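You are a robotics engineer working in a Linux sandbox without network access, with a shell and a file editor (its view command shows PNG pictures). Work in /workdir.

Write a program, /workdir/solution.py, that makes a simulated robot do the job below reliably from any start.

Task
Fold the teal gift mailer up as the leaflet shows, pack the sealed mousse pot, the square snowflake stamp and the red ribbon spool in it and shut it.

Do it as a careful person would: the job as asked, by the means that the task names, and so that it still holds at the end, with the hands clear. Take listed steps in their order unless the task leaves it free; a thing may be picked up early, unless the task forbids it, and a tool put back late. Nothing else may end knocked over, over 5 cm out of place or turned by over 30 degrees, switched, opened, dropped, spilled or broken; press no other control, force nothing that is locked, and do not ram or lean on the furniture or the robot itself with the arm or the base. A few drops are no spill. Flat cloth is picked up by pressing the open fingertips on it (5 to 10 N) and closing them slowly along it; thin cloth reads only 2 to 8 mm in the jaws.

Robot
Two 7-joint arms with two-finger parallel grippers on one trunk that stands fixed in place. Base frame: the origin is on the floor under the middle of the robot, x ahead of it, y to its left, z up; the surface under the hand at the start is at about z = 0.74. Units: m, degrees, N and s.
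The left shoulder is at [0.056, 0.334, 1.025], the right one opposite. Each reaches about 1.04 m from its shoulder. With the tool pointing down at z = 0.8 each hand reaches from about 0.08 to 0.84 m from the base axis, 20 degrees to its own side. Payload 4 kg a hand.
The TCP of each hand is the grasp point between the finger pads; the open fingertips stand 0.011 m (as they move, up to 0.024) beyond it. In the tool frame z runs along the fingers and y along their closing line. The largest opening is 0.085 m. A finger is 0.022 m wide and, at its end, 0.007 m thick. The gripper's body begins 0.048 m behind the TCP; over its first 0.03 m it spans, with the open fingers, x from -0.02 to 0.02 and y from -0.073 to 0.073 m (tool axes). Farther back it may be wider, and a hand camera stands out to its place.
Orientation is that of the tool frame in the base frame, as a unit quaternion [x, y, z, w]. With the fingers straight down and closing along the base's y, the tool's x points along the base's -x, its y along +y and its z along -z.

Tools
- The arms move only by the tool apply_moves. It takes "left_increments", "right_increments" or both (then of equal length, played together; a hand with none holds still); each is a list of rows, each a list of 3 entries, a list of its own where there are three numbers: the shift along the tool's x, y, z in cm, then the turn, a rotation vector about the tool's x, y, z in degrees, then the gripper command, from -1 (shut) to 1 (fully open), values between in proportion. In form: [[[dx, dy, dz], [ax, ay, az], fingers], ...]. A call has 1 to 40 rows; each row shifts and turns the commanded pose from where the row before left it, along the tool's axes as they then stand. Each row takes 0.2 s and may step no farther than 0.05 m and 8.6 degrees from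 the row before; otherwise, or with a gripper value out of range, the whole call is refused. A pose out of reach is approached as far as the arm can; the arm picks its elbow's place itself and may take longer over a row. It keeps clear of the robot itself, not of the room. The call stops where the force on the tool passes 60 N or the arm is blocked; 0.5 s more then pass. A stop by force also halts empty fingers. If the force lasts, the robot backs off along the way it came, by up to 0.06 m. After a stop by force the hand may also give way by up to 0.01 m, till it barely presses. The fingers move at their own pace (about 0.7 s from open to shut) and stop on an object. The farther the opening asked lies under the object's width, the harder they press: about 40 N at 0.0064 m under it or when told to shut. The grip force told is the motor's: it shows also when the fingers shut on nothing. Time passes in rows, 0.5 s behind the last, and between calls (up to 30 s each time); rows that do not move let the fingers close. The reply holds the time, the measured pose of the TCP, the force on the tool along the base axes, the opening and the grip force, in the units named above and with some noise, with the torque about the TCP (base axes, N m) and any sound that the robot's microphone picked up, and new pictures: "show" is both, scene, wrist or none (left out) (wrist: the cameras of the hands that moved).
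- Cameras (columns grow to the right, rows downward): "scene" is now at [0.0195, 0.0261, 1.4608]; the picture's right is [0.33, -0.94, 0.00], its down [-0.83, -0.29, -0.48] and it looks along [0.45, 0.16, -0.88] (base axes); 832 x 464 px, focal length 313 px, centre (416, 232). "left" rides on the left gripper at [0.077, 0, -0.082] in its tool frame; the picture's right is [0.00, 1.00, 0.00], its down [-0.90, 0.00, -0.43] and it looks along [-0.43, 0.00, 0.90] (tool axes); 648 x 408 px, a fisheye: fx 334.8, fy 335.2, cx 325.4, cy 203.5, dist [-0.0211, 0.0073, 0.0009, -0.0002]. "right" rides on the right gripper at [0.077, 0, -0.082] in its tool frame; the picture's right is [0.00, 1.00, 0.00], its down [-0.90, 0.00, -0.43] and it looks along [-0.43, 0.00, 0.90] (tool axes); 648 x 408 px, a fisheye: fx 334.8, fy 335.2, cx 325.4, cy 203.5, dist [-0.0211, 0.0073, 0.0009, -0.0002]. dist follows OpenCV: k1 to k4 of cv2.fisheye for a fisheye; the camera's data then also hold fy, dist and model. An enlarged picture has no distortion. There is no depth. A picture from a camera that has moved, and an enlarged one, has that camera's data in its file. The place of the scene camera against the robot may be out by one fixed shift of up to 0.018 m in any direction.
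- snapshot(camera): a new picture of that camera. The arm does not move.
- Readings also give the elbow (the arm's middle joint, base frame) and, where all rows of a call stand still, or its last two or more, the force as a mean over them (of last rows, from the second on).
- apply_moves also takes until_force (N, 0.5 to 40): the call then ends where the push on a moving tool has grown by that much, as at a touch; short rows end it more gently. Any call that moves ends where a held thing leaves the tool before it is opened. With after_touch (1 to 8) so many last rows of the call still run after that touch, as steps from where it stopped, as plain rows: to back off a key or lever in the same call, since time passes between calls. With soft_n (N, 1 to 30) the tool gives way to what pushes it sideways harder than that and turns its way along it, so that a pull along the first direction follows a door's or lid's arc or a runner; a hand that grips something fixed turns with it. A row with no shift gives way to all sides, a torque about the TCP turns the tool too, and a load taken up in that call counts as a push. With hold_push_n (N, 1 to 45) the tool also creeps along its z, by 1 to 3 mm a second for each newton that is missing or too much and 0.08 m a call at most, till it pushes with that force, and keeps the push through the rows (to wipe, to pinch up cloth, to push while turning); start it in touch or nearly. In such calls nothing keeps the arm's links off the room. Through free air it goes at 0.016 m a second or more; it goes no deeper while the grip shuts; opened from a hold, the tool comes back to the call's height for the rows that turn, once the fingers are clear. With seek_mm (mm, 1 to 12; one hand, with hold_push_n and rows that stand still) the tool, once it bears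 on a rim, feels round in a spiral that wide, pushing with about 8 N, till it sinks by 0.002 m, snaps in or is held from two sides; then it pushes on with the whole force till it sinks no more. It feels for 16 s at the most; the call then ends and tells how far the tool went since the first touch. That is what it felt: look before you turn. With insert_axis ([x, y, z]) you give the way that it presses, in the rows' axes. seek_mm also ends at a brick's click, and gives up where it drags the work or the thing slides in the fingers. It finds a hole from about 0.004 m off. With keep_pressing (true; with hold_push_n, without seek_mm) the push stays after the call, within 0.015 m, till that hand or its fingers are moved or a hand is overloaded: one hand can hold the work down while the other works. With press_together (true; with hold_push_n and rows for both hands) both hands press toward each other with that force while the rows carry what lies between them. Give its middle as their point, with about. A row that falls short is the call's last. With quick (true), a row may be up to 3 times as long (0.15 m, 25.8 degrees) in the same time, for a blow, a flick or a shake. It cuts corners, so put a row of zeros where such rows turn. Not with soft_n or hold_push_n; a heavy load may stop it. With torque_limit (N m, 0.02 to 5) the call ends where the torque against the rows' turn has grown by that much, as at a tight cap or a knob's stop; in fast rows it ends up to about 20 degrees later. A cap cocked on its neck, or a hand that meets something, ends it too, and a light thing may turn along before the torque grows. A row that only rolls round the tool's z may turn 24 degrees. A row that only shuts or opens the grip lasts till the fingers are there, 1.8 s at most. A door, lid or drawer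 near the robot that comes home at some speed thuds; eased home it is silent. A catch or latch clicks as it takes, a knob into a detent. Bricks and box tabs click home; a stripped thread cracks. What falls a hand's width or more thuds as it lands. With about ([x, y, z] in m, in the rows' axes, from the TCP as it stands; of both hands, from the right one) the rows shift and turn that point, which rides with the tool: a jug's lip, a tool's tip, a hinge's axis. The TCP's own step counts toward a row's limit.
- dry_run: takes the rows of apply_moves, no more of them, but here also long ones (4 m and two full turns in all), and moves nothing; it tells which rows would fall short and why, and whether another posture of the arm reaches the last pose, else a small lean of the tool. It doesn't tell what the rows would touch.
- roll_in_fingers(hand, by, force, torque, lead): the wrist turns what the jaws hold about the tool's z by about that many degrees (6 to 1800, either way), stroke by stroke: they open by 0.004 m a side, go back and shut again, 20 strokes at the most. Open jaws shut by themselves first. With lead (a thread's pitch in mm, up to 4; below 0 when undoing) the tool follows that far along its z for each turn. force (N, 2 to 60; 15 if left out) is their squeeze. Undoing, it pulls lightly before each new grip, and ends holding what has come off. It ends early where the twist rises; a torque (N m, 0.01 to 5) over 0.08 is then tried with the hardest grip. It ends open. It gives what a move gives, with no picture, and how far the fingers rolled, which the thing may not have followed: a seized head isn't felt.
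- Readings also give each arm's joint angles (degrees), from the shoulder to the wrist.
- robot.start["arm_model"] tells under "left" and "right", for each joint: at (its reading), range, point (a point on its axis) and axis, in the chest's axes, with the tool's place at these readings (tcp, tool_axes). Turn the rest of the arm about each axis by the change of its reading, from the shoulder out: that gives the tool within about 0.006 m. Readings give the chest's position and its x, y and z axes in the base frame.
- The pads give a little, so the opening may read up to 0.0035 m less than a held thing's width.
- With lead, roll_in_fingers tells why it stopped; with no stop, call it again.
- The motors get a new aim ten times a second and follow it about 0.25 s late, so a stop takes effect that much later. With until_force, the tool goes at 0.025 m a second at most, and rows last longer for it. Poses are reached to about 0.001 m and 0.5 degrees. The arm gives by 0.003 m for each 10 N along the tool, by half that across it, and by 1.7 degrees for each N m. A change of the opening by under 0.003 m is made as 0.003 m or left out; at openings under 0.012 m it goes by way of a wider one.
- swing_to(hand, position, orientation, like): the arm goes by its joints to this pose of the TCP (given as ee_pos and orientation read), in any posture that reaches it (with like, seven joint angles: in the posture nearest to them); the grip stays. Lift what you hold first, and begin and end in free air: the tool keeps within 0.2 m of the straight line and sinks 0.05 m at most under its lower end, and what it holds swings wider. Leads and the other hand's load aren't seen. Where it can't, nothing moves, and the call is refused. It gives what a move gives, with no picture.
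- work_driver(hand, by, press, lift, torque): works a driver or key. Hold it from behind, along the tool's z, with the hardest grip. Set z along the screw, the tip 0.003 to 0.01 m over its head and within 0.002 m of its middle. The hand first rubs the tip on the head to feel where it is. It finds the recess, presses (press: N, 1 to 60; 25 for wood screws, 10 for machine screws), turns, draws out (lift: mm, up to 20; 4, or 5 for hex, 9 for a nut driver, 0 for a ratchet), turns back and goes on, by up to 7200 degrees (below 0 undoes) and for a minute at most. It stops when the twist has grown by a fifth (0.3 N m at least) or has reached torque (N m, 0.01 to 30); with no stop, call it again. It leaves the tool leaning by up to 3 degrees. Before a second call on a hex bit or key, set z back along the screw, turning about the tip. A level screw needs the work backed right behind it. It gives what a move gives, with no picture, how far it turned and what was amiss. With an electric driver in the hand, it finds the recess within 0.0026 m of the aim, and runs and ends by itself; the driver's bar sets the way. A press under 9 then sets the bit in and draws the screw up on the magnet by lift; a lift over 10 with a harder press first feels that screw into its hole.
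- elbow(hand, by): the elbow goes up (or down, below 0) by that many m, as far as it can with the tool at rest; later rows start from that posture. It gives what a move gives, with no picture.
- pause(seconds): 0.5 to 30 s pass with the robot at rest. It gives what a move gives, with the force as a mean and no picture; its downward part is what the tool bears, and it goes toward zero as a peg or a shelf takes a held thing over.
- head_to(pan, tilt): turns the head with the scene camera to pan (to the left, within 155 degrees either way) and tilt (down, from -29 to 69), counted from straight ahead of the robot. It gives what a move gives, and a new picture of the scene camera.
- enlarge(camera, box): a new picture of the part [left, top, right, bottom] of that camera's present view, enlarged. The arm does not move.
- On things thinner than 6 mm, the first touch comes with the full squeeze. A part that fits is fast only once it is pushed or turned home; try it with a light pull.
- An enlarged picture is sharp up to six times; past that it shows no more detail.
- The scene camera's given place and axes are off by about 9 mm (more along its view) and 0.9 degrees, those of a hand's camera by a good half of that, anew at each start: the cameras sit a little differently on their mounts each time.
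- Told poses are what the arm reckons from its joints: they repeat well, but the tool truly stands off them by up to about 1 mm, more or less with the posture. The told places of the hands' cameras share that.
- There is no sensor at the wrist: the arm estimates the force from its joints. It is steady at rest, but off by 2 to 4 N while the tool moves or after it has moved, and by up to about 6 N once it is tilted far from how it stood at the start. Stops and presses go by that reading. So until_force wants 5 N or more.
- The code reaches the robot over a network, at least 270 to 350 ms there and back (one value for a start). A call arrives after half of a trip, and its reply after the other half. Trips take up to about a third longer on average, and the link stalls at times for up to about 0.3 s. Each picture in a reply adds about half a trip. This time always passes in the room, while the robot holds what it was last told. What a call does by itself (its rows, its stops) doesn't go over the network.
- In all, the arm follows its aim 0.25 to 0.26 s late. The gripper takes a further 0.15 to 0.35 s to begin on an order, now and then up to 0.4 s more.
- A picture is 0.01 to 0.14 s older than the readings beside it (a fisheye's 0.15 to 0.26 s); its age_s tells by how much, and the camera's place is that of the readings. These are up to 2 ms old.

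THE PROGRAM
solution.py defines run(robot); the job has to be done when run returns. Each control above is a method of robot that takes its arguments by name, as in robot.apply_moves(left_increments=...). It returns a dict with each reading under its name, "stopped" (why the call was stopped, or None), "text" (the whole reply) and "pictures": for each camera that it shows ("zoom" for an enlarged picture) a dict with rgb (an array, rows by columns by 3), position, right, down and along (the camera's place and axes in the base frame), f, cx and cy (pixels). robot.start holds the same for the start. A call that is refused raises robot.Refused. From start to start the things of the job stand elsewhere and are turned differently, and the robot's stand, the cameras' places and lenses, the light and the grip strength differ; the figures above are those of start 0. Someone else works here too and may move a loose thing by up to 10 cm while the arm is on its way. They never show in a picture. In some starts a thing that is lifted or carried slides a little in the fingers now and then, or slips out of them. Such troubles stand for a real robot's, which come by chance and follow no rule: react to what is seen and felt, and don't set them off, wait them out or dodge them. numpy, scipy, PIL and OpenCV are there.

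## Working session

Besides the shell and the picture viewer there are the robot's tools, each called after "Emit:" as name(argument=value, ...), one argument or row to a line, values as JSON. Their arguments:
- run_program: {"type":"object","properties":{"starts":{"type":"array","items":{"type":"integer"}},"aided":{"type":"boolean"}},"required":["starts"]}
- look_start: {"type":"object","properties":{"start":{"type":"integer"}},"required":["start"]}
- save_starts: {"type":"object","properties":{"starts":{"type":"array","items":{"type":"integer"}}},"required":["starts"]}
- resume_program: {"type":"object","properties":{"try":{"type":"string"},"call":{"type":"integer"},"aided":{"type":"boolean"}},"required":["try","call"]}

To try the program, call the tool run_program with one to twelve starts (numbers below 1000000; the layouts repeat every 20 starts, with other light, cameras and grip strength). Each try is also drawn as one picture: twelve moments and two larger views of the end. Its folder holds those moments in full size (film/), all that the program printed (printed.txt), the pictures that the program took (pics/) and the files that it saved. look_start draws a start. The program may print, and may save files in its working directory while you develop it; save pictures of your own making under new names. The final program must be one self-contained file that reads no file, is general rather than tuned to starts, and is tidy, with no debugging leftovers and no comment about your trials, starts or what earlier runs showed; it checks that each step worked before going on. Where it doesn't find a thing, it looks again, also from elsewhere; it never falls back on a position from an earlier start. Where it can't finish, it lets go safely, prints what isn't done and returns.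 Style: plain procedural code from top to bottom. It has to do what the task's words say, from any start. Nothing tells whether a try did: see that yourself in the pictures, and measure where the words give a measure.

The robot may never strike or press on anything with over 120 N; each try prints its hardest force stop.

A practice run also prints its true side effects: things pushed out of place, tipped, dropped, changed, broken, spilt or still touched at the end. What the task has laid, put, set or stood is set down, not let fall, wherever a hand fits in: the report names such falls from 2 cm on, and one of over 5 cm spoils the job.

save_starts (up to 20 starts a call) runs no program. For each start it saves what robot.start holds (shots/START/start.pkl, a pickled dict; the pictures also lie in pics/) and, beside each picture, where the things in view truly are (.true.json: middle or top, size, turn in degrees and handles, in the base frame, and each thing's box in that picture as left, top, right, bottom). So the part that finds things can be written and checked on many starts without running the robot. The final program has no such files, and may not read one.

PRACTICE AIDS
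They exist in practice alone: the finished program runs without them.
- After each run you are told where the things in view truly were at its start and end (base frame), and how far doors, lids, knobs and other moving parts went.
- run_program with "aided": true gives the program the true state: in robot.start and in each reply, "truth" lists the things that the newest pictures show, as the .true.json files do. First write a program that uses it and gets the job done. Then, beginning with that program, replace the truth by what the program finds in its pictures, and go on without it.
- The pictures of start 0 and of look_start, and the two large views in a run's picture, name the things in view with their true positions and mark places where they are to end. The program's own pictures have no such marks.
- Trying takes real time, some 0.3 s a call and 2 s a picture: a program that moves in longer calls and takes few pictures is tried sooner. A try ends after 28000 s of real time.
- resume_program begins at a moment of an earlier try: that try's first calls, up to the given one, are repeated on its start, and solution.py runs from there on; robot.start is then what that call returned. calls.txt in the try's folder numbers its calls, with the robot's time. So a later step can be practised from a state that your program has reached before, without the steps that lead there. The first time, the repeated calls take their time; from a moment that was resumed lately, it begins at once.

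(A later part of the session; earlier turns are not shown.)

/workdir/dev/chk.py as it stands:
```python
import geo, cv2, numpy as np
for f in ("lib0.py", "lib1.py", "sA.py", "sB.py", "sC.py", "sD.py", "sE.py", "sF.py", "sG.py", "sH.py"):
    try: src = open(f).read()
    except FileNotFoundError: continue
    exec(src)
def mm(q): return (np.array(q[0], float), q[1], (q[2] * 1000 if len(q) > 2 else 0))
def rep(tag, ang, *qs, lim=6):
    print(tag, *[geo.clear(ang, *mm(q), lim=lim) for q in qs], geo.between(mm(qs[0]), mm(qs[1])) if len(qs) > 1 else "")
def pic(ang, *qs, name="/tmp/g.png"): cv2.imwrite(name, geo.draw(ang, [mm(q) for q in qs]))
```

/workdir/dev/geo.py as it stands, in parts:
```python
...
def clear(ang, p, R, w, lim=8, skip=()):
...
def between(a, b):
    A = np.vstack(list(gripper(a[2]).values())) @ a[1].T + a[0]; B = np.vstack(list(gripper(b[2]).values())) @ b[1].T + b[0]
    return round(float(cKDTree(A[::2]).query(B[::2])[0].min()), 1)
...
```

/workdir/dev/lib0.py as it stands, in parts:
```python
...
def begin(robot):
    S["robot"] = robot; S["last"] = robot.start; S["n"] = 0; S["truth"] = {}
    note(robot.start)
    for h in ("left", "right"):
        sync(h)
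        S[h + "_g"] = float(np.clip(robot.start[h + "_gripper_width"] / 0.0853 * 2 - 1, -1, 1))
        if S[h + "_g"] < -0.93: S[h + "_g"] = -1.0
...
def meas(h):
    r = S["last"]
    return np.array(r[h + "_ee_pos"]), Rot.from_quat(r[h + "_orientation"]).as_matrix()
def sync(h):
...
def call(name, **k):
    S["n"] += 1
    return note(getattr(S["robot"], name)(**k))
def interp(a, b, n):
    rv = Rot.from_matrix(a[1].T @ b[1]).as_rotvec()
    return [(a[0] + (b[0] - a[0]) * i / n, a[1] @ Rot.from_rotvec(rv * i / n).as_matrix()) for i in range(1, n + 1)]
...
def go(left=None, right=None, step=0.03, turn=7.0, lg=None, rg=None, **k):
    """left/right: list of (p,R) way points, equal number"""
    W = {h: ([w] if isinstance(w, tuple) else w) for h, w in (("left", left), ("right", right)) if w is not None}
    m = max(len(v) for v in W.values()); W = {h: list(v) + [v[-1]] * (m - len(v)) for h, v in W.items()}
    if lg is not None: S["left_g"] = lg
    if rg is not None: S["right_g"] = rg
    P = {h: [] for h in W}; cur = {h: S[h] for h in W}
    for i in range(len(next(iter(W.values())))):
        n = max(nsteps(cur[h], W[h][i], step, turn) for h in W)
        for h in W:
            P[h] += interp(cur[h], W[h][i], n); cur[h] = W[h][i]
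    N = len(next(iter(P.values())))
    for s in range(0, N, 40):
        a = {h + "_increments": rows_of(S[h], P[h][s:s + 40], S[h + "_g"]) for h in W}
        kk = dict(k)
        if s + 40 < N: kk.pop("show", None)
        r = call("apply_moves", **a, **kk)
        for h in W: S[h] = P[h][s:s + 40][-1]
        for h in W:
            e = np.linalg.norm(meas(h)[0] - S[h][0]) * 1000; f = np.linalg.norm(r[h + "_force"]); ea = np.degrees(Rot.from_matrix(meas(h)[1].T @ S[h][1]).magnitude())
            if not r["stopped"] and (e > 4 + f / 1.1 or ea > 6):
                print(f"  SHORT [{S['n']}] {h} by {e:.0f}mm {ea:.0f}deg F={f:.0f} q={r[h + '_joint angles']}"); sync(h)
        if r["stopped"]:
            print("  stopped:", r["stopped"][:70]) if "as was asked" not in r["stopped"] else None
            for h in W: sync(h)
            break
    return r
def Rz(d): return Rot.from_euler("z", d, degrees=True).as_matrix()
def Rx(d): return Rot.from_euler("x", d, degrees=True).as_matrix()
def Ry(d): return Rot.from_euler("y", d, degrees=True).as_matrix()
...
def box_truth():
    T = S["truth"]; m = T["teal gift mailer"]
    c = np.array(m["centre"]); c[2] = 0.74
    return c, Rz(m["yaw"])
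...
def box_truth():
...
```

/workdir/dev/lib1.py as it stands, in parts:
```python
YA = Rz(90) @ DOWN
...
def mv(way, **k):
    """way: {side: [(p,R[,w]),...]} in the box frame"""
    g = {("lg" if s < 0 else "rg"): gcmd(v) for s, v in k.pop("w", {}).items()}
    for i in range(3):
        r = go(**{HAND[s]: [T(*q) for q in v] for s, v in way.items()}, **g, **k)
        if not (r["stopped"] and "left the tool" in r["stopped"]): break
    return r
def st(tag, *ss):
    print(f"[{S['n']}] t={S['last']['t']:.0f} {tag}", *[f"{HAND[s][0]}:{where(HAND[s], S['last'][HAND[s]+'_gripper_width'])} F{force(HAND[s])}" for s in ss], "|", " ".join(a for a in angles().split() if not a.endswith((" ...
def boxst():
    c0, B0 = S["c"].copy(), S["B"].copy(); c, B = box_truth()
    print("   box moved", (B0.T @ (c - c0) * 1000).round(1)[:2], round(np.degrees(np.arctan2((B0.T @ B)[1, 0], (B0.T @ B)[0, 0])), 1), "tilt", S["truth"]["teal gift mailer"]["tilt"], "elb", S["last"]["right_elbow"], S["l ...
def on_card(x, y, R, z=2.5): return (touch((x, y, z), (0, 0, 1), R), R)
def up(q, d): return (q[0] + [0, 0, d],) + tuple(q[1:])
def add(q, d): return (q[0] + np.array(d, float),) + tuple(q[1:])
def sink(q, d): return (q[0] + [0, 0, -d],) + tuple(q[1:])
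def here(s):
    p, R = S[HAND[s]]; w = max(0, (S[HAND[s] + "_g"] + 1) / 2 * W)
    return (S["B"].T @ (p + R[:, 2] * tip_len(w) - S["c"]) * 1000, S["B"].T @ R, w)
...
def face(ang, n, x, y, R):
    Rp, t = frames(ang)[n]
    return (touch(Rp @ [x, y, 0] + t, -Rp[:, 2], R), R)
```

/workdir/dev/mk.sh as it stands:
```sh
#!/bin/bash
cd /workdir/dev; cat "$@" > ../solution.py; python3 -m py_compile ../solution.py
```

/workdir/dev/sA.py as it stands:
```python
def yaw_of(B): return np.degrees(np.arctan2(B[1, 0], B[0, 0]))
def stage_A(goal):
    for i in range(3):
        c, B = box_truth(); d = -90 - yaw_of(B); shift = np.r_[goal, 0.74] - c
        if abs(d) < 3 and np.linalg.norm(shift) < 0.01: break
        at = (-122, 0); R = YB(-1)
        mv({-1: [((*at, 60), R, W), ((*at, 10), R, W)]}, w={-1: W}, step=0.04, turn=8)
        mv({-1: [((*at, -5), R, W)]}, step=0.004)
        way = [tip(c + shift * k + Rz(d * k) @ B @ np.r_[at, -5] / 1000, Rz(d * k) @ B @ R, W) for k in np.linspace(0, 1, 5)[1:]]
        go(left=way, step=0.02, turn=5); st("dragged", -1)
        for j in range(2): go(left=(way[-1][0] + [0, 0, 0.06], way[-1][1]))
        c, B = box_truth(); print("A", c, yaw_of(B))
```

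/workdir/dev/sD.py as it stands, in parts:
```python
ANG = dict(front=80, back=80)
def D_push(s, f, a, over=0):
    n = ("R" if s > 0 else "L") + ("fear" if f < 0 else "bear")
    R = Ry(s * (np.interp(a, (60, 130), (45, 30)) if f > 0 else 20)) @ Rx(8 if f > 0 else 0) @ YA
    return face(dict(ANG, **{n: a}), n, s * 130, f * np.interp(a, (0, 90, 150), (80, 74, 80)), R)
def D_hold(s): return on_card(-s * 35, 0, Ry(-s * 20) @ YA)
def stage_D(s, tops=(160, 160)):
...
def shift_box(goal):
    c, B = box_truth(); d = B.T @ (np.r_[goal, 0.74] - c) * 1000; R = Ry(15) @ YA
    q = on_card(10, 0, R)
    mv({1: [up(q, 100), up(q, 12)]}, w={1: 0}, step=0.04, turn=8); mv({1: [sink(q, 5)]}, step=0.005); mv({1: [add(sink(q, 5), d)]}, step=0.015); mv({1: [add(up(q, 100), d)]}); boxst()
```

```bash
cd /workdir/dev; python3 - <<'EOF'
s=open('sD.py').read()
s=s.replace("Rx(8 if f > 0 else 0)","Rx(np.interp(a, (30, 130), (-8, 14) if f > 0 else (8, -4)))").replace("(45, 30)","(45, 35)").replace("on_card(-s * 35, 0, Ry(-s * 20) @ YA)","on_card(-s * 28, 0, Ry(-s * 17) @ YA)")
open('sD.py','w').write(s)
EOF
python3 -c "
exec(open('chk.py').read())
for f,n,o in ((1,'Rbear',{}),(-1,'Rfear',dict(Rbear=92))):
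  for a in (-18,0,30,90,140,160,170): rep(a,dict(ANG,**{n:max(a,0)},**o),D_push(1,f,a),lim=5)
print(geo.between(mm(D_push(1,-1,165)),mm(D_hold(1))))
"; cat > m.py <<'EOF'
def run(robot):
    begin(robot)
    shift_box((0.48, 0.14))
    stage_D(1, (155, 160))
    call("snapshot", camera="scene")
    stage_D(-1, (160, 165))
    call("snapshot", camera="scene"); st("end")
EOF
./mk.sh lib0.py lib1.py sA.py sB.py sC.py sD.py m.py
```

```text
-18 {} 
0 {'padP/Rbear': 0.7, 'padM/Rbear': 1.5, 'fol/Rbear': -0.0} 
30 {'padP/Rbear': 0.4, 'padM/Rbear': 3.4, 'fol/Rbear': 0.0} 
90 {'padP/Rbear': 0.4, 'fol/Rbear': 0.1} 
140 {'padP/Rbear': -1.1, 'padM/Rbear': 1.8, 'fol/Rbear': 0.5} 
160 {'padP/Rbear': -0.5, 'padM/Rbear': 0.7, 'fol/Rbear': 2.1} 
170 {'padP/Rbear': -0.1, 'padM/Rbear': 0.2, 'fol/Rbear': 2.9, 'body/Rwing': 4.6} 
-18 {} 
0 {'padP/Rfear': 0.0, 'padM/Rfear': 0.5, 'fol/Rfear': -0.4} 
30 {'padP/Rfear': 2.4, 'fol/Rfear': 0.0} 
90 {'padP/Rfear': 3.7, 'fol/Rfear': 0.0} 
140 {'padP/Rfear': 0.9, 'padM/Rfear': 4.5, 'fol/Rfear': 0.0} 
160 {'padP/Rfear': -0.6, 'padM/Rfear': 1.1, 'fol/Rfear': -0.0} 
170 {'padP/Rfear': -0.3, 'padM/Rfear': 0.4, 'fol/Rfear': 1.1} 
31.6
```

Emit:
resume_program(
  try="runs/025_start7",
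  call=27,
  aided=true,
)

```text
start 7: the program ran to its end; ended at 163 s after 27 calls; force stops 2, the hardest at 69 N; side effects: none; picture: runs/026_start7/film.png
truly, at the start (base frame, m): teal gift mailer middle [0.424, 0.186, 0.741], turned -78.0 degrees; sealed mousse pot middle [0.374, -0.161, 0.752], turned -96.0 degrees; teal gift mailer inside top [0.428, 0.187, 0.743], turned -78.0 degrees; square snowflake stamp middle [0.442, -0.169, 0.752], turned -80.0 degrees; red ribbon spool middle [0.557, -0.13, 0.751], turned -77.0 degrees; teal gift mailer left lid wing middle [0.569, 0.323, 0.741], turned to 0.0 degrees (shut 90.0, open 0.0); teal gift mailer left back ear middle [0.482, 0.316, 0.741], turned to 0.0 degrees (shut 90.0, open 0.0); teal gift mailer lid middle [0.59, 0.222, 0.741], turned to -0.0 degrees (shut 90.0, open 0.0); teal gift mailer back wall middle [0.508, 0.204, 0.741], turned to -0.0 degrees (shut 90.0, open 0.0); teal gift mailer left outer wall middle [0.398, 0.306, 0.741], turned to -0.0 degrees (shut 90.0, open 0.0); teal gift mailer tuck flap middle [0.668, 0.239, 0.741], turned to -0.0 degrees (shut 90.0, open 0.0); teal gift mailer left wall top middle [0.391, 0.337, 0.741], turned to 0.0 degrees (shut 90.0, open 0.0); teal gift mailer left inner wall middle [0.385, 0.368, 0.741], turned to 0.0 degrees (shut 90.0, open 0.0); teal gift mailer right lid wing middle [0.612, 0.121, 0.741], turned to 0.0 degrees (shut 90.0, open 0.0); teal gift mailer right back ear middle [0.531, 0.092, 0.741], turned to 0.0 degrees (shut 90.0, open 0.0); teal gift mailer left front ear middle [0.318, 0.28, 0.741], turned to -0.0 degrees (shut 90.0, open 0.0)
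truly, at the end (base frame, m): teal gift mailer middle [0.458, 0.158, 0.741], turned -127.0 degrees; sealed mousse pot middle [0.374, -0.161, 0.752], turned -96.0 degrees; teal gift mailer inside top [0.461, 0.156, 0.743], turned -127.0 degrees; square snowflake stamp middle [0.442, -0.169, 0.752], turned -80.0 degrees; red ribbon spool middle [0.557, -0.13, 0.751], turned -77.0 degrees; teal gift mailer lid middle [0.468, 0.15, 0.845], turned to 15.5 degrees (shut 90.0, open 0.0); teal gift mailer right lid wing middle [0.401, 0.075, 0.841], turned to 26.7 degrees (shut 90.0, open 0.0); teal gift mailer tuck flap middle [0.436, 0.175, 0.914], turned to -1.0 degrees (shut 90.0, open 0.0); teal gift mailer left front ear middle [0.462, 0.299, 0.754], turned to -0.2 degrees (shut 90.0, open 0.0); teal gift mailer back wall middle [0.497, 0.129, 0.77], turned to 105.3 degrees (shut 90.0, open 0.0); teal gift mailer right back ear middle [0.446, 0.032, 0.773], turned to -45.2 degrees (shut 90.0, open 0.0); teal gift mailer left lid wing middle [0.536, 0.225, 0.851], turned to -29.2 degrees (shut 90.0, open 0.0); teal gift mailer right outer wall middle [0.384, 0.06, 0.742], turned to 0.0 degrees (shut 90.0, open 0.0); teal gift mailer front wall middle [0.392, 0.207, 0.754], turned to 26.5 degrees (shut 90.0, open 0.0); teal gift mailer right wall top middle [0.365, 0.034, 0.742], turned to -0.0 degrees (shut 90.0, open 0.0); teal gift mailer right front ear middle [0.324, 0.115, 0.753], turned to -1.5 degrees (shut 90.0, open 0.0)
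truly, parts that move: teal gift mailer left lid wing turns from 90 (shut) to 0 (open) degrees: 0 at the start, -70.5 to 7.6 on the way, -29.2 at the end; teal gift mailer left back ear turns from 90 (shut) to 0 (open) degrees: 0 at the start, -78.8 to 0.1 on the way, -76.7 at the end; teal gift mailer lid turns from 90 (shut) to 0 (open) degrees: -0 at the start, -17.2 to 34.8 on the way, 15.5 at the end; teal gift mailer back wall turns from 90 (shut) to 0 (open) degrees: -0 at the start, -0 to 165.6 on the way, 105.3 at the end; teal gift mailer left outer wall turns from 90 (shut) to 0 (open) degrees: -0 at the start, -0 to 0.9 on the way, 0.5 at the end; teal gift mailer tuck flap turns from 90 (shut) to 0 (open) degrees: -0 at the start, -4.3 to 0.2 on the way, -1 at the end; teal gift mailer left wall top turns from 90 (shut) to 0 (open) degrees: 0 at the start, 0 to 0.4 on the way, 0 at the end; teal gift mailer left inner wall turns from 90 (shut) to 0 (open) degrees: 0 at the start, 0 to 0.6 on the way, 0.5 at the end
0.4109, -0.246, 1.2419] [0.2701, 0.462, 1.3651]
  stopped: stopped in row 12 (left hand): the force on the tool passed its limit 
  stopped: stopped in row 6 (left hand): the force on the tool passed its limit a
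[7] t=98 155 r:[58.9 33.8 30.5] F[ 3.9 -1.5  3.8] | Rbackear=-34 Llidwing=-31 Lfrontear=-1 tuckflap=-1 lid=9 front=56 back=150 Lbackear=-34
[8] t=104 dwell r:[57.9 33.9 30. ] F[ 1.6 -1.2  1.5] | Rbackear=-42 Llidwing=-31 Lfrontear=-1 tuckflap=-1 lid=7 front=56 back=152 Lbackear=-42
[9] t=106 let go r:[144.5  30.9  41.5] F[ 1.2 -1.5  0.4] | Rbackear=-44 Llidwing=-32 Lfrontear=-1 tuckflap=-1 lid=6 front=56 back=152 Lbackear=-44
[11] t=112 160 r:[ 61.3 -31.3  34.6] F[8.9 5.9 6.6] | Rbackear=-72 Llidwing=-33 Rlidwing=25 Lfrontear=-1 tuckflap=-1 lid=-8 front=56 back=161 Lbackear=-72
[12] t=118 dwell r:[ 60.8 -31.5  34.3] F[7.9 6.5 6.7] | Rbackear=-76 Llidwing=-33 Rlidwing=24 Lfrontear=-1 tuckflap=-1 lid=-8 front=56 back=162 Lbackear=-76
[13] t=121 let go r:[148.6 -33.9  41. ] F[-0.5  0.8 -0.3] | Rbackear=-74 Llidwing=-33 Rlidwing=25 Lfrontear=-1 tuckflap=-1 lid=-7 front=57 back=160 Lbackear=-74
   box moved [ 69.6 -20.9] -37.4 tilt 0 elb [0.478, -0.3548, 1.0691] [0.223, 0.4971, 1.375]
[18] t=132 160 l:[-81.4  41.5  28.9] F[-39.2   1.5   9.6] | Rbackear=-79 Llidwing=-20 Rlidwing=20 Lfrontear=-2 tuckflap=-1 lid=3 Louter=1 front=24 back=166 Lbackear=-79
[19] t=138 dwell l:[-81.4  41.6  28.9] F[-39.4   0.6  10.5] | Rbackear=-79 Llidwing=-20 Rlidwing=20 Lfrontear=-2 tuckflap=-1 lid=3 Louter=1 front=24 back=166 Lbackear=-79
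[20] t=141 let go l:[-138.9   25.8   37.6] F[11.1 -5.4  2.1] | Rbackear=-79 Llidwing=-15 Lfrontear=-1 tuckflap=-1 lid=6 Louter=1 front=32 back=162 Lbackear=-79
  stopped: stopped in row 16 (left hand): the arm was blocked; the commanded pose
[22] t=148 165 l:[-96.4 -65.3  20.7] F[0.3 0.9 2.6] | Rbackear=-77 Llidwing=-70 Rlidwing=8 tuckflap=-1 lid=22 front=9 back=161 Lbackear=-77
[23] t=154 dwell l:[-96.3 -65.3  20.6] F[-0.3  0.9  3. ] | Rbackear=-77 Llidwing=-70 Rlidwing=8 tuckflap=-1 lid=22 front=9 back=161 Lbackear=-77
  stopped: stopped in row 12 (left hand): the held thing left the tool; the comma
[25] t=161 let go l:[-148.7  -33.7   39.9] F[-1.  -0.   0.4] | Rbackear=-72 Llidwing=-29 Rfrontear=-2 Rlidwing=17 tuckflap=-1 lid=16 front=23 back=159
  SHORT [26] right by 28mm 1deg F=1 q=[6.9, 77.4, -98.8, 88.4, 82.5, 82.3, 74.6]
   box moved [-14.4  17.2] -28.9 tilt 0 elb [0.468, -0.2929, 1.1231] [0.2163, 0.6632, 1.2299]
[27] t=163 end |
```

```bash
cd /workdir/dev; cat > fake.py <<'EOF'
"""kinematic stand-in: python3 fake.py [cx cy]; checks solution.py's rows against its ANG / BUSY"""
import sys, numpy as np, geo, kin
from scipy.spatial.transform import Rotation as Rot
G = {}
exec(open("/workdir/solution.py").read(), G)
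class Fake:
    class Refused(Exception): pass
    def __init__(s, c):
        s.c = np.r_[c, 0.74]; s.t = 0; s.n = 0
        s.q = dict(left=np.array([-42.2, 27.1, -71.6, 89.4, 25.9, 82.3, 148.9]), right=np.array([-1.0, 34.0, -40.3, 77.1, 21.7, 76.7, 140.7]))
        s.p = {h: kin.fk(h, s.q[h]) for h in s.q}; s.w = dict(left=0.0853, right=0.0853); s.start = s.reply()
    def reply(s):
        r = dict(t=s.t, stopped=None, text="", pictures={}, truth=[dict(name="teal gift mailer", centre=list(s.c), yaw=-90, tilt=0)])
        for n, p in (("sealed mousse pot", (0.374, -0.161)), ("square snowflake stamp", (0.442, -0.169)), ("red ribbon spool", (0.557, -0.13))): r["truth"].append(dict(name=n, centre=[*p, 0.752], yaw=-80))
        for h in s.q: r.update({h + "_ee_pos": list(s.p[h][0]), h + "_orientation": Rot.from_matrix(s.p[h][1]).as_quat(), h + "_force": np.zeros(3), h + "_gripper_width": s.w[h], h + "_grip_force": 0, h + "_elbow": 0, h + "_joint angles": s.q[h].round()})
        return r
    def snapshot(s, **k): s.n += 1; return s.reply()
    enlarge = snapshot
    def pause(s, seconds): s.n += 1; s.t += seconds; return s.reply()
    def apply_moves(s, **k):
        s.n += 1; B = geo.Rz(-90); bad = {}
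        rows = {h: k[h + "_increments"] for h in s.q if h + "_increments" in k}; N = len(next(iter(rows.values())))
        for i in range(N):
            for h, rr in rows.items():
                d, a, g = rr[i]; p, R = s.p[h]; assert np.linalg.norm(d) <= 5 and np.linalg.norm(a) <= 8.6
                s.p[h] = (p + R @ np.array(d) / 100, R @ Rot.from_rotvec(np.radians(a)).as_matrix())
                s.w[h] += np.clip((g + 1) / 2 * 0.0853 - s.w[h], -0.024, 0.024) * (i > 0 or N == 1)
                s.q[h], e = kin.ik(h, *s.p[h], s.q[h], 10)
                wr = np.linalg.norm(kin.fk(h, s.q[h], True)[2][5] - kin.fk(h, s.q[h], True)[2][1])
                if e > 2e-3: bad[h + " IK"] = (i, round(e * 1000), s.q[h].round().tolist())
            Q = {h: (B.T @ (s.p[h][0] + s.p[h][1][:, 2] * G["tip_len"](s.w[h]) - s.c) * 1000, B.T @ s.p[h][1], s.w[h] * 1000) for h in s.q}
            for h in rows:
                for kk, v in geo.clear(G["ANG"], *Q[h], lim=3, skip=G["BUSY"]).items():
                    if kk.startswith(("pad", "fol")) and Q[h][0][2] < 22 and (kk.endswith(("base", "table")) or G["ANG"].get(kk.split("/")[1], 0) == 0 and kk.endswith(("outer", "top", "inner"))): continue
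                    if v < bad.get(h + " " + kk, (0, 99))[1]: bad[h + " " + kk] = (i, v)
            d = geo.between(Q["left"], Q["right"])
            if d < bad.get("hands", (0, 15))[1]: bad["hands"] = (i, d)
        for h, rr in rows.items(): s.w[h] = (rr[-1][2] + 1) / 2 * 0.0853
        s.t += N * 0.2 + 0.9
        if bad: sys.stdout.write(f"!! call {s.n} line {[f.lineno for f in __import__('traceback').extract_stack() if f.name.startswith(('stage', 'shift', 'run'))][-1]} ({N} rows): {bad}\n")
        return s.reply()
G["print"] = lambda *a, **k: None
rob = Fake([float(v) for v in sys.argv[1:3]] or (0.48, 0.14)); G["FAKE"] = True
G["run"](rob); print("calls", rob.n, "time", round(rob.t))
EOF
cat >> lib1.py <<'EOF'
ANG = {}; BUSY = set(); FAKE = False
def busy(*n): BUSY.clear(); BUSY.update(n)
def side(s): return "R" if s > 0 else "L"
def parked(s): return (np.array([s * 210.0, -40, 130]), Ry(s * 15) @ YA)
def resume():
    if FAKE: mv({s: [up(parked(s), 150), parked(s)] for s in (1, -1)}, w={1: 0, -1: 0})
EOF
cat > sD.py <<'EOF'
def D_push(s, f, a, over=0):
    n = side(s) + ("fear" if f < 0 else "bear")
    R = Ry(s * (np.interp(a, (60, 130), (45, 35)) if f > 0 else 20)) @ Rx(np.interp(a, (30, 130), (-8, 14) if f > 0 else (8, -4))) @ YA
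    return face(dict(ANG, **{n: a}), n, s * 130, f * np.interp(a, (0, 90, 150), (80, 74, 80)), R)
def D_hold(s): return on_card(-s * 28, 0, Ry(-s * 17) @ YA)
def stage_D(s, tops=(160, 160)):
    box_truth(); hold = D_hold(s); over = (hold[0] + [0, -15, 90], Ry(-s * 17) @ Rx(5) @ YA)
    for f, top in zip((1, -1), tops):
        n = side(s) + ("fear" if f < 0 else "bear")
        start = D_push(s, f, -20); pre = add(start, (s * 50, 0, 20)); busy()
        if f > 0:
            mv({s: [(parked(s)[0], pre[1]), pre], -s: [over, up(hold, 12)]}, w={1: 0, -1: 0}, step=0.04, turn=8)
            mv({s: [start], -s: [sink(hold, 8)]}, step=0.008)
        else: mv({s: [add(here(s), (s * 30, 0, 0)), pre, start]}, step=0.03, turn=8)
        busy(n)
        mv({s: [D_push(s, f, a) for a in list(range(0, top, 15)) + [top]]}, step=0.012); st(top, s)
        call("pause", seconds=5); st("dwell", s)
        mv({s: [D_push(s, f, a) for a in range(top - 15, 60, -15)] + [add(D_push(s, f, 60), (s * 25, 0, 15))]}, step=0.015); st("let go", s)
        ANG[n] = 92
    busy(); mv({s: [parked(s)], -s: [over, parked(-s)]}, step=0.04); boxst()
def shift_box(goal):
    c, B = box_truth(); d = B.T @ (np.r_[goal, 0.74] - c) * 1000; R = Ry(15) @ YA
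    q = on_card(10, -5, R)
    mv({1: [up(q, 100), up(q, 12)]}, w={1: 0}, step=0.04, turn=8); mv({1: [sink(q, 5)]}, step=0.005); mv({1: [add(sink(q, 5), d)], -1: [add(here(-1), d)]}, step=0.015); mv({1: [add(up(q, 100), d), add(parked(1), d)]}); boxst()
EOF
cat > m.py <<'EOF'
def run(robot):
    begin(robot); box_truth(); ANG.update(front=80, back=80); resume()
    mv({-1: [add(here(-1), (-50, 0, 0)), add(parked(-1), (-20, 0, 0))]}, w={-1: 0})
    shift_box((0.48, 0.14))
    stage_D(1, (155, 160))
    call("snapshot", camera="scene")
    stage_D(-1, (160, 165))
    call("snapshot", camera="scene"); st("end")
EOF
./mk.sh lib0.py lib1.py sA.py sB.py sC.py sD.py m.py; time python3 fake.py
```

```text
!! call 19 line 241 (7 rows): {'right knuckle/Rfear': (6, 2.7), 'right knuckle/Rbear': (6, 2.7)}
calls 28 time 81
real	0m21.692s
user	0m21.156s
sys	0m0.555s
```

```bash
cd /workdir/dev; sed -i 's/on_card(-s \* 28, 0, Ry(-s \* 17) @ YA)/on_card(-s * 24, 0, Ry(-s * 17) @ YA)/' sD.py; ./mk.sh lib0.py lib1.py sA.py sB.py sC.py sD.py m.py
```

```text
(no output)
```

Emit:
resume_program(
  try="runs/025_start7",
  call=27,
  aided=true,
)

```text
start 7: the program ran to its end; ended at 165 s after 27 calls; force stops 0; side effects: none; picture: runs/027_start7/film.png
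truly, at the start (base frame, m): teal gift mailer middle [0.424, 0.186, 0.741], turned -78.0 degrees; sealed mousse pot middle [0.374, -0.161, 0.752], turned -96.0 degrees; teal gift mailer inside top [0.428, 0.187, 0.743], turned -78.0 degrees; square snowflake stamp middle [0.442, -0.169, 0.752], turned -80.0 degrees; red ribbon spool middle [0.557, -0.13, 0.751], turned -77.0 degrees; teal gift mailer left lid wing middle [0.569, 0.323, 0.741], turned to 0.0 degrees (shut 90.0, open 0.0); teal gift mailer left back ear middle [0.482, 0.316, 0.741], turned to 0.0 degrees (shut 90.0, open 0.0); teal gift mailer lid middle [0.59, 0.222, 0.741], turned to -0.0 degrees (shut 90.0, open 0.0); teal gift mailer back wall middle [0.508, 0.204, 0.741], turned to -0.0 degrees (shut 90.0, open 0.0); teal gift mailer left outer wall middle [0.398, 0.306, 0.741], turned to -0.0 degrees (shut 90.0, open 0.0); teal gift mailer tuck flap middle [0.668, 0.239, 0.741], turned to -0.0 degrees (shut 90.0, open 0.0); teal gift mailer left wall top middle [0.391, 0.337, 0.741], turned to 0.0 degrees (shut 90.0, open 0.0); teal gift mailer left inner wall middle [0.385, 0.368, 0.741], turned to 0.0 degrees (shut 90.0, open 0.0); teal gift mailer right lid wing middle [0.612, 0.121, 0.741], turned to 0.0 degrees (shut 90.0, open 0.0); teal gift mailer right back ear middle [0.531, 0.092, 0.741], turned to 0.0 degrees (shut 90.0, open 0.0); teal gift mailer left front ear middle [0.318, 0.28, 0.741], turned to -0.0 degrees (shut 90.0, open 0.0)
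truly, at the end (base frame, m): teal gift mailer middle [0.472, 0.141, 0.741], turned -90.0 degrees; sealed mousse pot middle [0.374, -0.161, 0.752], turned -96.0 degrees; teal gift mailer inside top [0.476, 0.141, 0.743], turned -90.0 degrees; square snowflake stamp middle [0.442, -0.169, 0.752], turned -80.0 degrees; red ribbon spool middle [0.557, -0.13, 0.751], turned -77.0 degrees; teal gift mailer right inner wall middle [0.474, -0.045, 0.742], turned to -0.0 degrees (shut 90.0, open 0.0); teal gift mailer left inner wall middle [0.471, 0.328, 0.742], turned to -0.0 degrees (shut 90.0, open 0.0); teal gift mailer right wall top middle [0.473, -0.014, 0.742], turned to 0.4 degrees (shut 90.0, open 0.0); teal gift mailer right front ear middle [0.431, 0.051, 0.776], turned to 90.4 degrees (shut 90.0, open 0.0); teal gift mailer left wall top middle [0.471, 0.296, 0.742], turned to 0.2 degrees (shut 90.0, open 0.0); teal gift mailer right outer wall middle [0.473, 0.019, 0.742], turned to 0.0 degrees (shut 90.0, open 0.0); teal gift mailer left front ear middle [0.429, 0.229, 0.776], turned to 95.1 degrees (shut 90.0, open 0.0); teal gift mailer right back ear middle [0.524, 0.049, 0.778], turned to 83.2 degrees (shut 90.0, open 0.0); teal gift mailer left outer wall middle [0.472, 0.264, 0.742], turned to 0.0 degrees (shut 90.0, open 0.0); teal gift mailer right lid wing middle [0.592, 0.039, 0.837], turned to -0.0 degrees (shut 90.0, open 0.0); teal gift mailer left back ear middle [0.543, 0.257, 0.765], turned to 0.7 degrees (shut 90.0, open 0.0)
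truly, parts that move: teal gift mailer left lid wing turns from 90 (shut) to 0 (open) degrees: 0 at the start, -0.1 to 7.6 on the way, -0.1 at the end; teal gift mailer left back ear turns from 90 (shut) to 0 (open) degrees: 0 at the start, -0.9 to 0.7 on the way, 0.7 at the end; teal gift mailer lid turns from 90 (shut) to 0 (open) degrees: -0 at the start, -0 to 6.1 on the way, 0.1 at the end; teal gift mailer back wall turns from 90 (shut) to 0 (open) degrees: -0 at the start, -0 to 63.9 on the way, 56.7 at the end; teal gift mailer left outer wall turns from 90 (shut) to 0 (open) degrees: -0 at the start, -0 to -0 on the way, 0 at the end; teal gift mailer tuck flap turns from 90 (shut) to 0 (open) degrees: -0 at the start, -0 to 0.2 on the way, 0.2 at the end; teal gift mailer left wall top turns from 90 (shut) to 0 (open) degrees: 0 at the start, 0 to 0.2 on the way, 0.2 at the end; teal gift mailer left inner wall turns from 90 (shut) to 0 (open) degrees: 0 at the start, 0 to 0 on the way, -0 at the end
  SHORT [2] right by 11mm 1deg F=2 q=[19.5, 62.4, -52.0, 86.0, 50.8, 44.8, 99.2]
   box moved [ 5.  48.5] 1.0 tilt 0 elb [0.349, -0.4301, 1.3138] [0.182, 0.606, 1.3179]
[8] t=101 155 r:[59.  34.8 28.8] F[ 1.7 -0.8  1.8] | Rbackear=142 Rfrontear=-1 Lfrontear=-1 front=80 back=55 Lbackear=-1
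[9] t=107 dwell r:[59.  35.  28.8] F[ 1.7 -0.8  1.3] | Rbackear=142 Rfrontear=-1 Lfrontear=-1 front=80 back=55 Lbackear=-1
[10] t=110 let go r:[145.   31.9  40.2] F[1.5 0.5 0.2] | Rbackear=83 Rfrontear=-1 Lfrontear=-1 front=80 back=55 Lbackear=-1
[12] t=116 160 r:[ 56.8 -35.4  28.1] F[1.2 2.1 0.8] | Rbackear=83 Rfrontear=156 Lfrontear=-1 front=75 back=55 Lbackear=-1
[13] t=122 dwell r:[ 57.2 -35.4  28.3] F[1.3 2.  0.7] | Rbackear=83 Rfrontear=155 Lfrontear=-1 front=74 back=55 Lbackear=-1
[14] t=125 let go r:[149.  -33.5  40.2] F[-0.6 -0.2  0.9] | Rbackear=83 Rfrontear=90 Lfrontear=-1 front=73 back=55 Lbackear=-1
   box moved [ 0.7 -0. ] 0.0 tilt 0 elb [0.349, -0.417, 1.3179] [0.1761, 0.6059, 1.321]
[19] t=137 160 l:[-55.8  36.   29. ] F[-1.8 -1.6 -2. ] | Rbackear=83 Rfrontear=90 Lfrontear=-1 front=73 back=57 Lbackear=1
[20] t=143 dwell l:[-56.1  36.2  29.1] F[-1.9 -1.6 -2. ] | Rbackear=83 Rfrontear=90 Lfrontear=-1 front=73 back=57 Lbackear=1
[21] t=147 let go l:[-143.9   30.9   40.5] F[ 1.1 -1.2 -1.6] | Rbackear=83 Rfrontear=90 Lfrontear=-1 front=73 back=57 Lbackear=1
[23] t=153 165 l:[-53.5 -39.9  28.2] F[-1.9  1.3  1.2] | Rbackear=83 Rfrontear=90 Lfrontear=163 front=70 back=57 Lbackear=1
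[24] t=159 dwell l:[-53.7 -39.7  28.2] F[-1.7  1.3  1.3] | Rbackear=83 Rfrontear=90 Lfrontear=162 front=70 back=57 Lbackear=1
[25] t=162 let go l:[-148.2  -33.3   39.6] F[-1.3 -0.9 -0.7] | Rbackear=83 Rfrontear=90 Lfrontear=95 front=70 back=57 Lbackear=1
   box moved [ 8.6 -1.2] -3.6 tilt 0 elb [0.3469, -0.4159, 1.32] [0.1851, 0.633, 1.2881]
[27] t=164 end |
```

View /workdir/runs/027_start7/film.png

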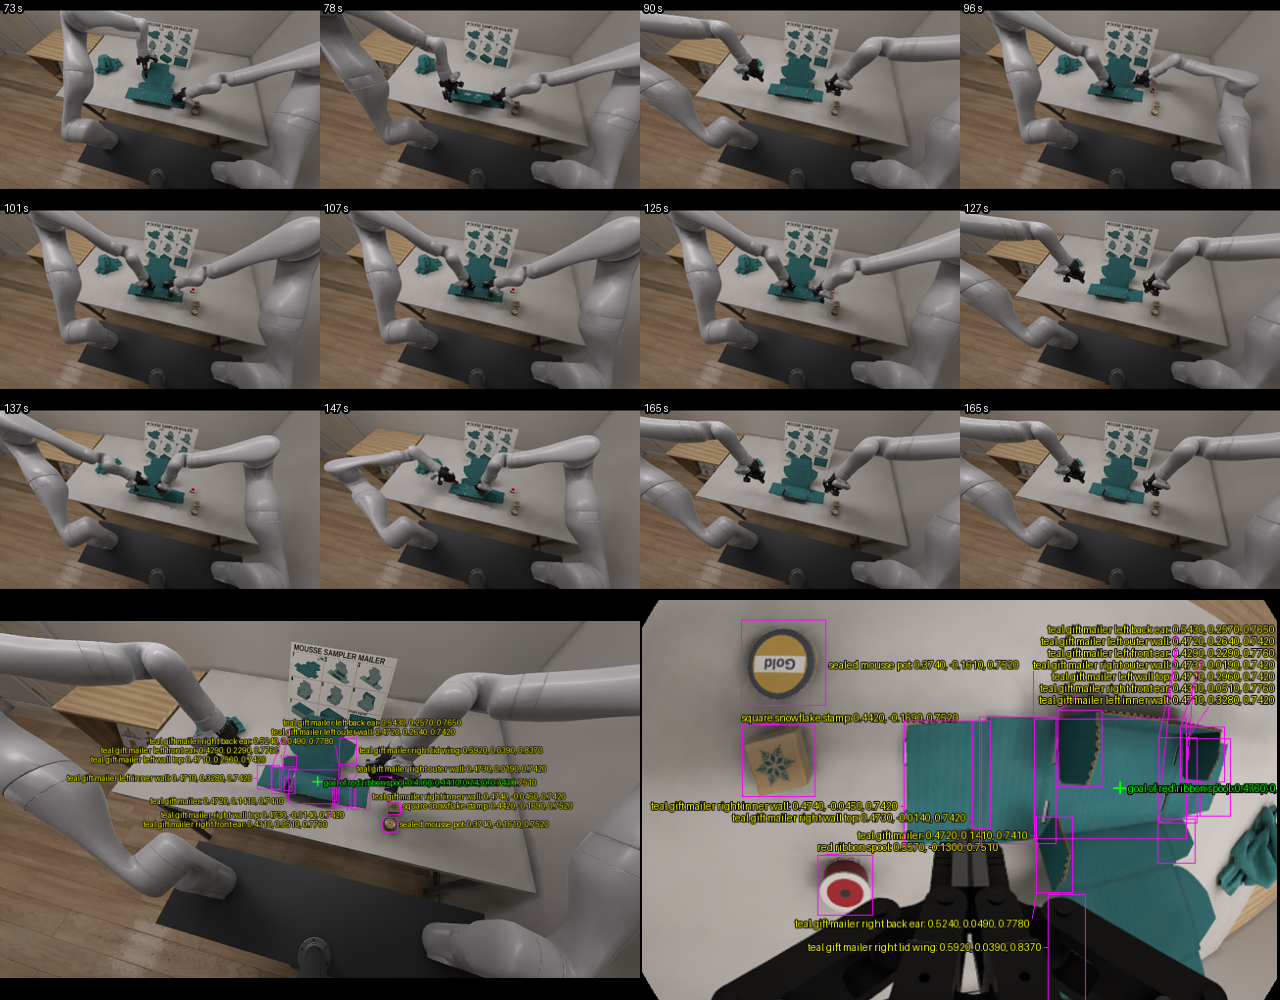

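```bash
cd /workdir/runs/027_start7; cat calls.txt | tr '\n' ';'; ls film pics
```

```text
1 3.7 s apply_moves;2 5.3 s apply_moves;3 6.9 s apply_moves;4 8.3 s apply_moves;5 9.2 s apply_moves;6 13.8 s apply_moves;7 16.3 s apply_moves;8 18.3 s apply_moves;9 22.3 s apply_moves;10 24.5 s apply_moves;11 27.1 s apply_moves;12 29.9 s apply_moves;13 31.6 s apply_moves;14 37.4 s pause;15 39.8 s apply_moves;16 42.2 s apply_moves;17 46.4 s apply_moves;18 48.6 s apply_moves;19 50.4 s apply_moves;20 54.4 s apply_moves;21 57.1 s apply_moves;22 63.1 s apply_moves;23 65.9 s pause;24 68.7 s apply_moves;25 70.7 s apply_moves;26 73.0 s apply_moves;27 78.2 s apply_moves;28 82.1 s apply_moves;29 84.5 s apply_moves;30 85.7 s apply_moves;31 87.3 s apply_moves;32 90.3 s apply_moves;33 93.8 s apply_moves;34 96.0 s apply_moves;35 101.2 s apply_moves;36 107.0 s pause;37 109.6 s apply_moves;38 112.2 s apply_moves;39 116.2 s apply_moves;40 122.0 s pause;41 124.6 s apply_moves;42 127.0 s apply_moves;43 127.3 s snapshot;44 131.0 s apply_moves;45 133.2 s apply_moves;46 137.4 s apply_moves;47 143.2 s pause;48 146.7 s apply_moves;49 149.2 s apply_moves;50 153.4 s apply_moves;51 159.2 s pause;52 161.7 s apply_moves;53 164.3 s apply_moves;54 164.6 s snapshot;film:
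00_73s.png
01_78s.png
02_90s.png
03_96s.png
04_101s.png
05_107s.png
06_125s.png
07_127s.png
08_137s.png
09_147s.png
10_165s.png
11_165s.png

pics:
062_scene.json
062_scene.png
076_scene.json
076_scene.png
```

```bash
cd /workdir; tail -2 runs/025_start7/calls.txt; cd dev; sed -i 's/stage_D(1, (155, 160))/stage_D(1, (160, 160))/; s/stage_D(-1, (160, 165))/stage_D(-1, (163, 163))/' m.py;  ./mk.sh lib0.py lib1.py sA.py sB.py sC.py sD.py m.py
```

```text
31 91.9 s apply_moves
32 92.2 s snapshot
```

Emit:
resume_program(
  try="runs/025_start7",
  call=32,
  aided=true,
)

```text
start 7: the program ran to its end; ended at 178 s after 27 calls; force stops 0; side effects: none; picture: runs/028_start7/film.png
truly, at the start (base frame, m): teal gift mailer middle [0.424, 0.186, 0.741], turned -78.0 degrees; sealed mousse pot middle [0.374, -0.161, 0.752], turned -96.0 degrees; teal gift mailer inside top [0.428, 0.187, 0.743], turned -78.0 degrees; square snowflake stamp middle [0.442, -0.169, 0.752], turned -80.0 degrees; red ribbon spool middle [0.557, -0.13, 0.751], turned -77.0 degrees; teal gift mailer left lid wing middle [0.569, 0.323, 0.741], turned to 0.0 degrees (shut 90.0, open 0.0); teal gift mailer left back ear middle [0.482, 0.316, 0.741], turned to 0.0 degrees (shut 90.0, open 0.0); teal gift mailer lid middle [0.59, 0.222, 0.741], turned to -0.0 degrees (shut 90.0, open 0.0); teal gift mailer back wall middle [0.508, 0.204, 0.741], turned to -0.0 degrees (shut 90.0, open 0.0); teal gift mailer left outer wall middle [0.398, 0.306, 0.741], turned to -0.0 degrees (shut 90.0, open 0.0); teal gift mailer tuck flap middle [0.668, 0.239, 0.741], turned to -0.0 degrees (shut 90.0, open 0.0); teal gift mailer left wall top middle [0.391, 0.337, 0.741],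 turned to 0.0 degrees (shut 90.0, open 0.0); teal gift mailer left inner wall middle [0.385, 0.368, 0.741], turned to 0.0 degrees (shut 90.0, open 0.0); teal gift mailer right lid wing middle [0.612, 0.121, 0.741], turned to 0.0 degrees (shut 90.0, open 0.0); teal gift mailer right back ear middle [0.531, 0.092, 0.741], turned to 0.0 degrees (shut 90.0, open 0.0); teal gift mailer left front ear middle [0.318, 0.28, 0.741], turned to -0.0 degrees (shut 90.0, open 0.0)
truly, at the end (base frame, m): teal gift mailer middle [0.475, 0.145, 0.741], turned -88.0 degrees; sealed mousse pot middle [0.374, -0.161, 0.752], turned -96.0 degrees; teal gift mailer inside top [0.479, 0.145, 0.743], turned -88.0 degrees; square snowflake stamp middle [0.442, -0.169, 0.752], turned -80.0 degrees; red ribbon spool middle [0.557, -0.13, 0.751], turned -77.0 degrees; teal gift mailer right inner wall middle [0.483, -0.041, 0.742], turned to -0.0 degrees (shut 90.0, open 0.0); teal gift mailer left inner wall middle [0.467, 0.332, 0.742], turned to -0.0 degrees (shut 90.0, open 0.0); teal gift mailer right wall top middle [0.481, -0.01, 0.742], turned to 0.4 degrees (shut 90.0, open 0.0); teal gift mailer left wall top middle [0.468, 0.3, 0.742], turned to 0.2 degrees (shut 90.0, open 0.0); teal gift mailer right front ear middle [0.437, 0.054, 0.775], turned to 90.8 degrees (shut 90.0, open 0.0); teal gift mailer left front ear middle [0.43, 0.231, 0.775], turned to 95.4 degrees (shut 90.0, open 0.0); teal gift mailer right lid wing middle [0.574, 0.046, 0.849], turned to -0.0 degrees (shut 90.0, open 0.0); teal gift mailer right outer wall middle [0.48, 0.023, 0.742], turned to 0.0 degrees (shut 90.0, open 0.0); teal gift mailer left outer wall middle [0.47, 0.267, 0.742], turned to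 0.0 degrees (shut 90.0, open 0.0); teal gift mailer left lid wing middle [0.565, 0.252, 0.849], turned to 1.4 degrees (shut 90.0, open 0.0); teal gift mailer right back ear middle [0.521, 0.057, 0.776], turned to 90.0 degrees (shut 90.0, open 0.0)
truly, parts that move: teal gift mailer left lid wing turns from 90 (shut) to 0 (open) degrees: 0 at the start, 0 to 10 on the way, 1.4 at the end; teal gift mailer left back ear turns from 90 (shut) to 0 (open) degrees: 0 at the start, -1 to 155.5 on the way, 90.8 at the end; teal gift mailer lid turns from 90 (shut) to 0 (open) degrees: -0 at the start, -0 to 12.4 on the way, 0.4 at the end; teal gift mailer back wall turns from 90 (shut) to 0 (open) degrees: -0 at the start, -0 to 79.8 on the way, 70 at the end; teal gift mailer left outer wall turns from 90 (shut) to 0 (open) degrees: -0 at the start, -0 to -0 on the way, 0 at the end; teal gift mailer tuck flap turns from 90 (shut) to 0 (open) degrees: -0 at the start, -0 to 0.2 on the way, 0.2 at the end; teal gift mailer left wall top turns from 90 (shut) to 0 (open) degrees: 0 at the start, 0 to 0.2 on the way, 0.2 at the end; teal gift mailer left inner wall turns from 90 (shut) to 0 (open) degrees: 0 at the start, 0 to 0 on the way, -0 at the end
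   box moved [11.2 49.6] 0.5 tilt 0 elb [0.353, -0.4321, 1.3088] [0.179, 0.6, 1.3249]
[8] t=114 160 r:[55.1 36.8 28.4] F[ 2.7 -0.7  1. ] | Rbackear=154 Rfrontear=-1 Lbackear=-1 back=70 front=80 Lfrontear=-1
[9] t=120 dwell r:[55.4 36.8 28.2] F[ 2.4 -0.6  0.8] | Rbackear=154 Rfrontear=-1 Lbackear=-1 back=70 front=80 Lfrontear=-1
[10] t=123 let go r:[144.2  32.   40.5] F[ 0.1 -0.4  1.2] | Rbackear=90 Rfrontear=-1 Lbackear=-1 back=70 front=80 Lfrontear=-1
[12] t=130 160 r:[ 55.9 -35.6  29. ] F[0.9 2.9 1.7] | Rbackear=90 Rfrontear=155 Lbackear=-1 back=70 front=73 Lfrontear=-1
[13] t=135 dwell r:[ 56.1 -36.1  28.2] F[1.  2.8 1.6] | Rbackear=90 Rfrontear=156 Lbackear=-1 back=70 front=73 Lfrontear=-1
[14] t=138 let go r:[147.8 -34.3  39.2] F[-1.1  0.8  1.8] | Rbackear=90 Rfrontear=91 Lbackear=-1 back=70 front=73 Lfrontear=-1
   box moved [0. 0.] 0.0 tilt 0 elb [0.3509, -0.4261, 1.3129] [0.181, 0.593, 1.3297]
[19] t=150 163 l:[-54.7  37.5  27.8] F[-2.8 -1.7 -2.9] | Rbackear=90 Rfrontear=91 Llidwing=1 Lbackear=156 back=70 front=73 Lfrontear=-1
[20] t=156 dwell l:[-55.1  37.7  27.8] F[-2.2 -1.9 -2.6] | Rbackear=90 Rfrontear=91 Llidwing=1 Lbackear=155 back=70 front=73 Lfrontear=-1
[21] t=158 let go l:[-145.1   30.5   40.8] F[ 1.1 -0.2 -0.3] | Rbackear=90 Rfrontear=91 Llidwing=1 Lbackear=91 back=70 front=73 Lfrontear=-1
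[23] t=166 163 l:[-57.5 -37.9  27.8] F[-1.2  1.2  0.1] | Rbackear=90 Rfrontear=91 Lbackear=91 back=70 front=72 Lfrontear=163
[24] t=172 dwell l:[-57.5 -37.8  27.8] F[-1.   1.2  0.4] | Rbackear=90 Rfrontear=91 Lbackear=91 back=70 front=72 Lfrontear=163
[25] t=174 let go l:[-149.8  -33.4   40. ] F[-1.1 -1.  -0.6] | Rbackear=90 Rfrontear=91 Lbackear=91 back=70 front=72 Lfrontear=95
   box moved [-0.9  1.4] -1.0 tilt 0 elb [0.3499, -0.4271, 1.314] [0.189, 0.634, 1.2849]
[27] t=177 end |
```

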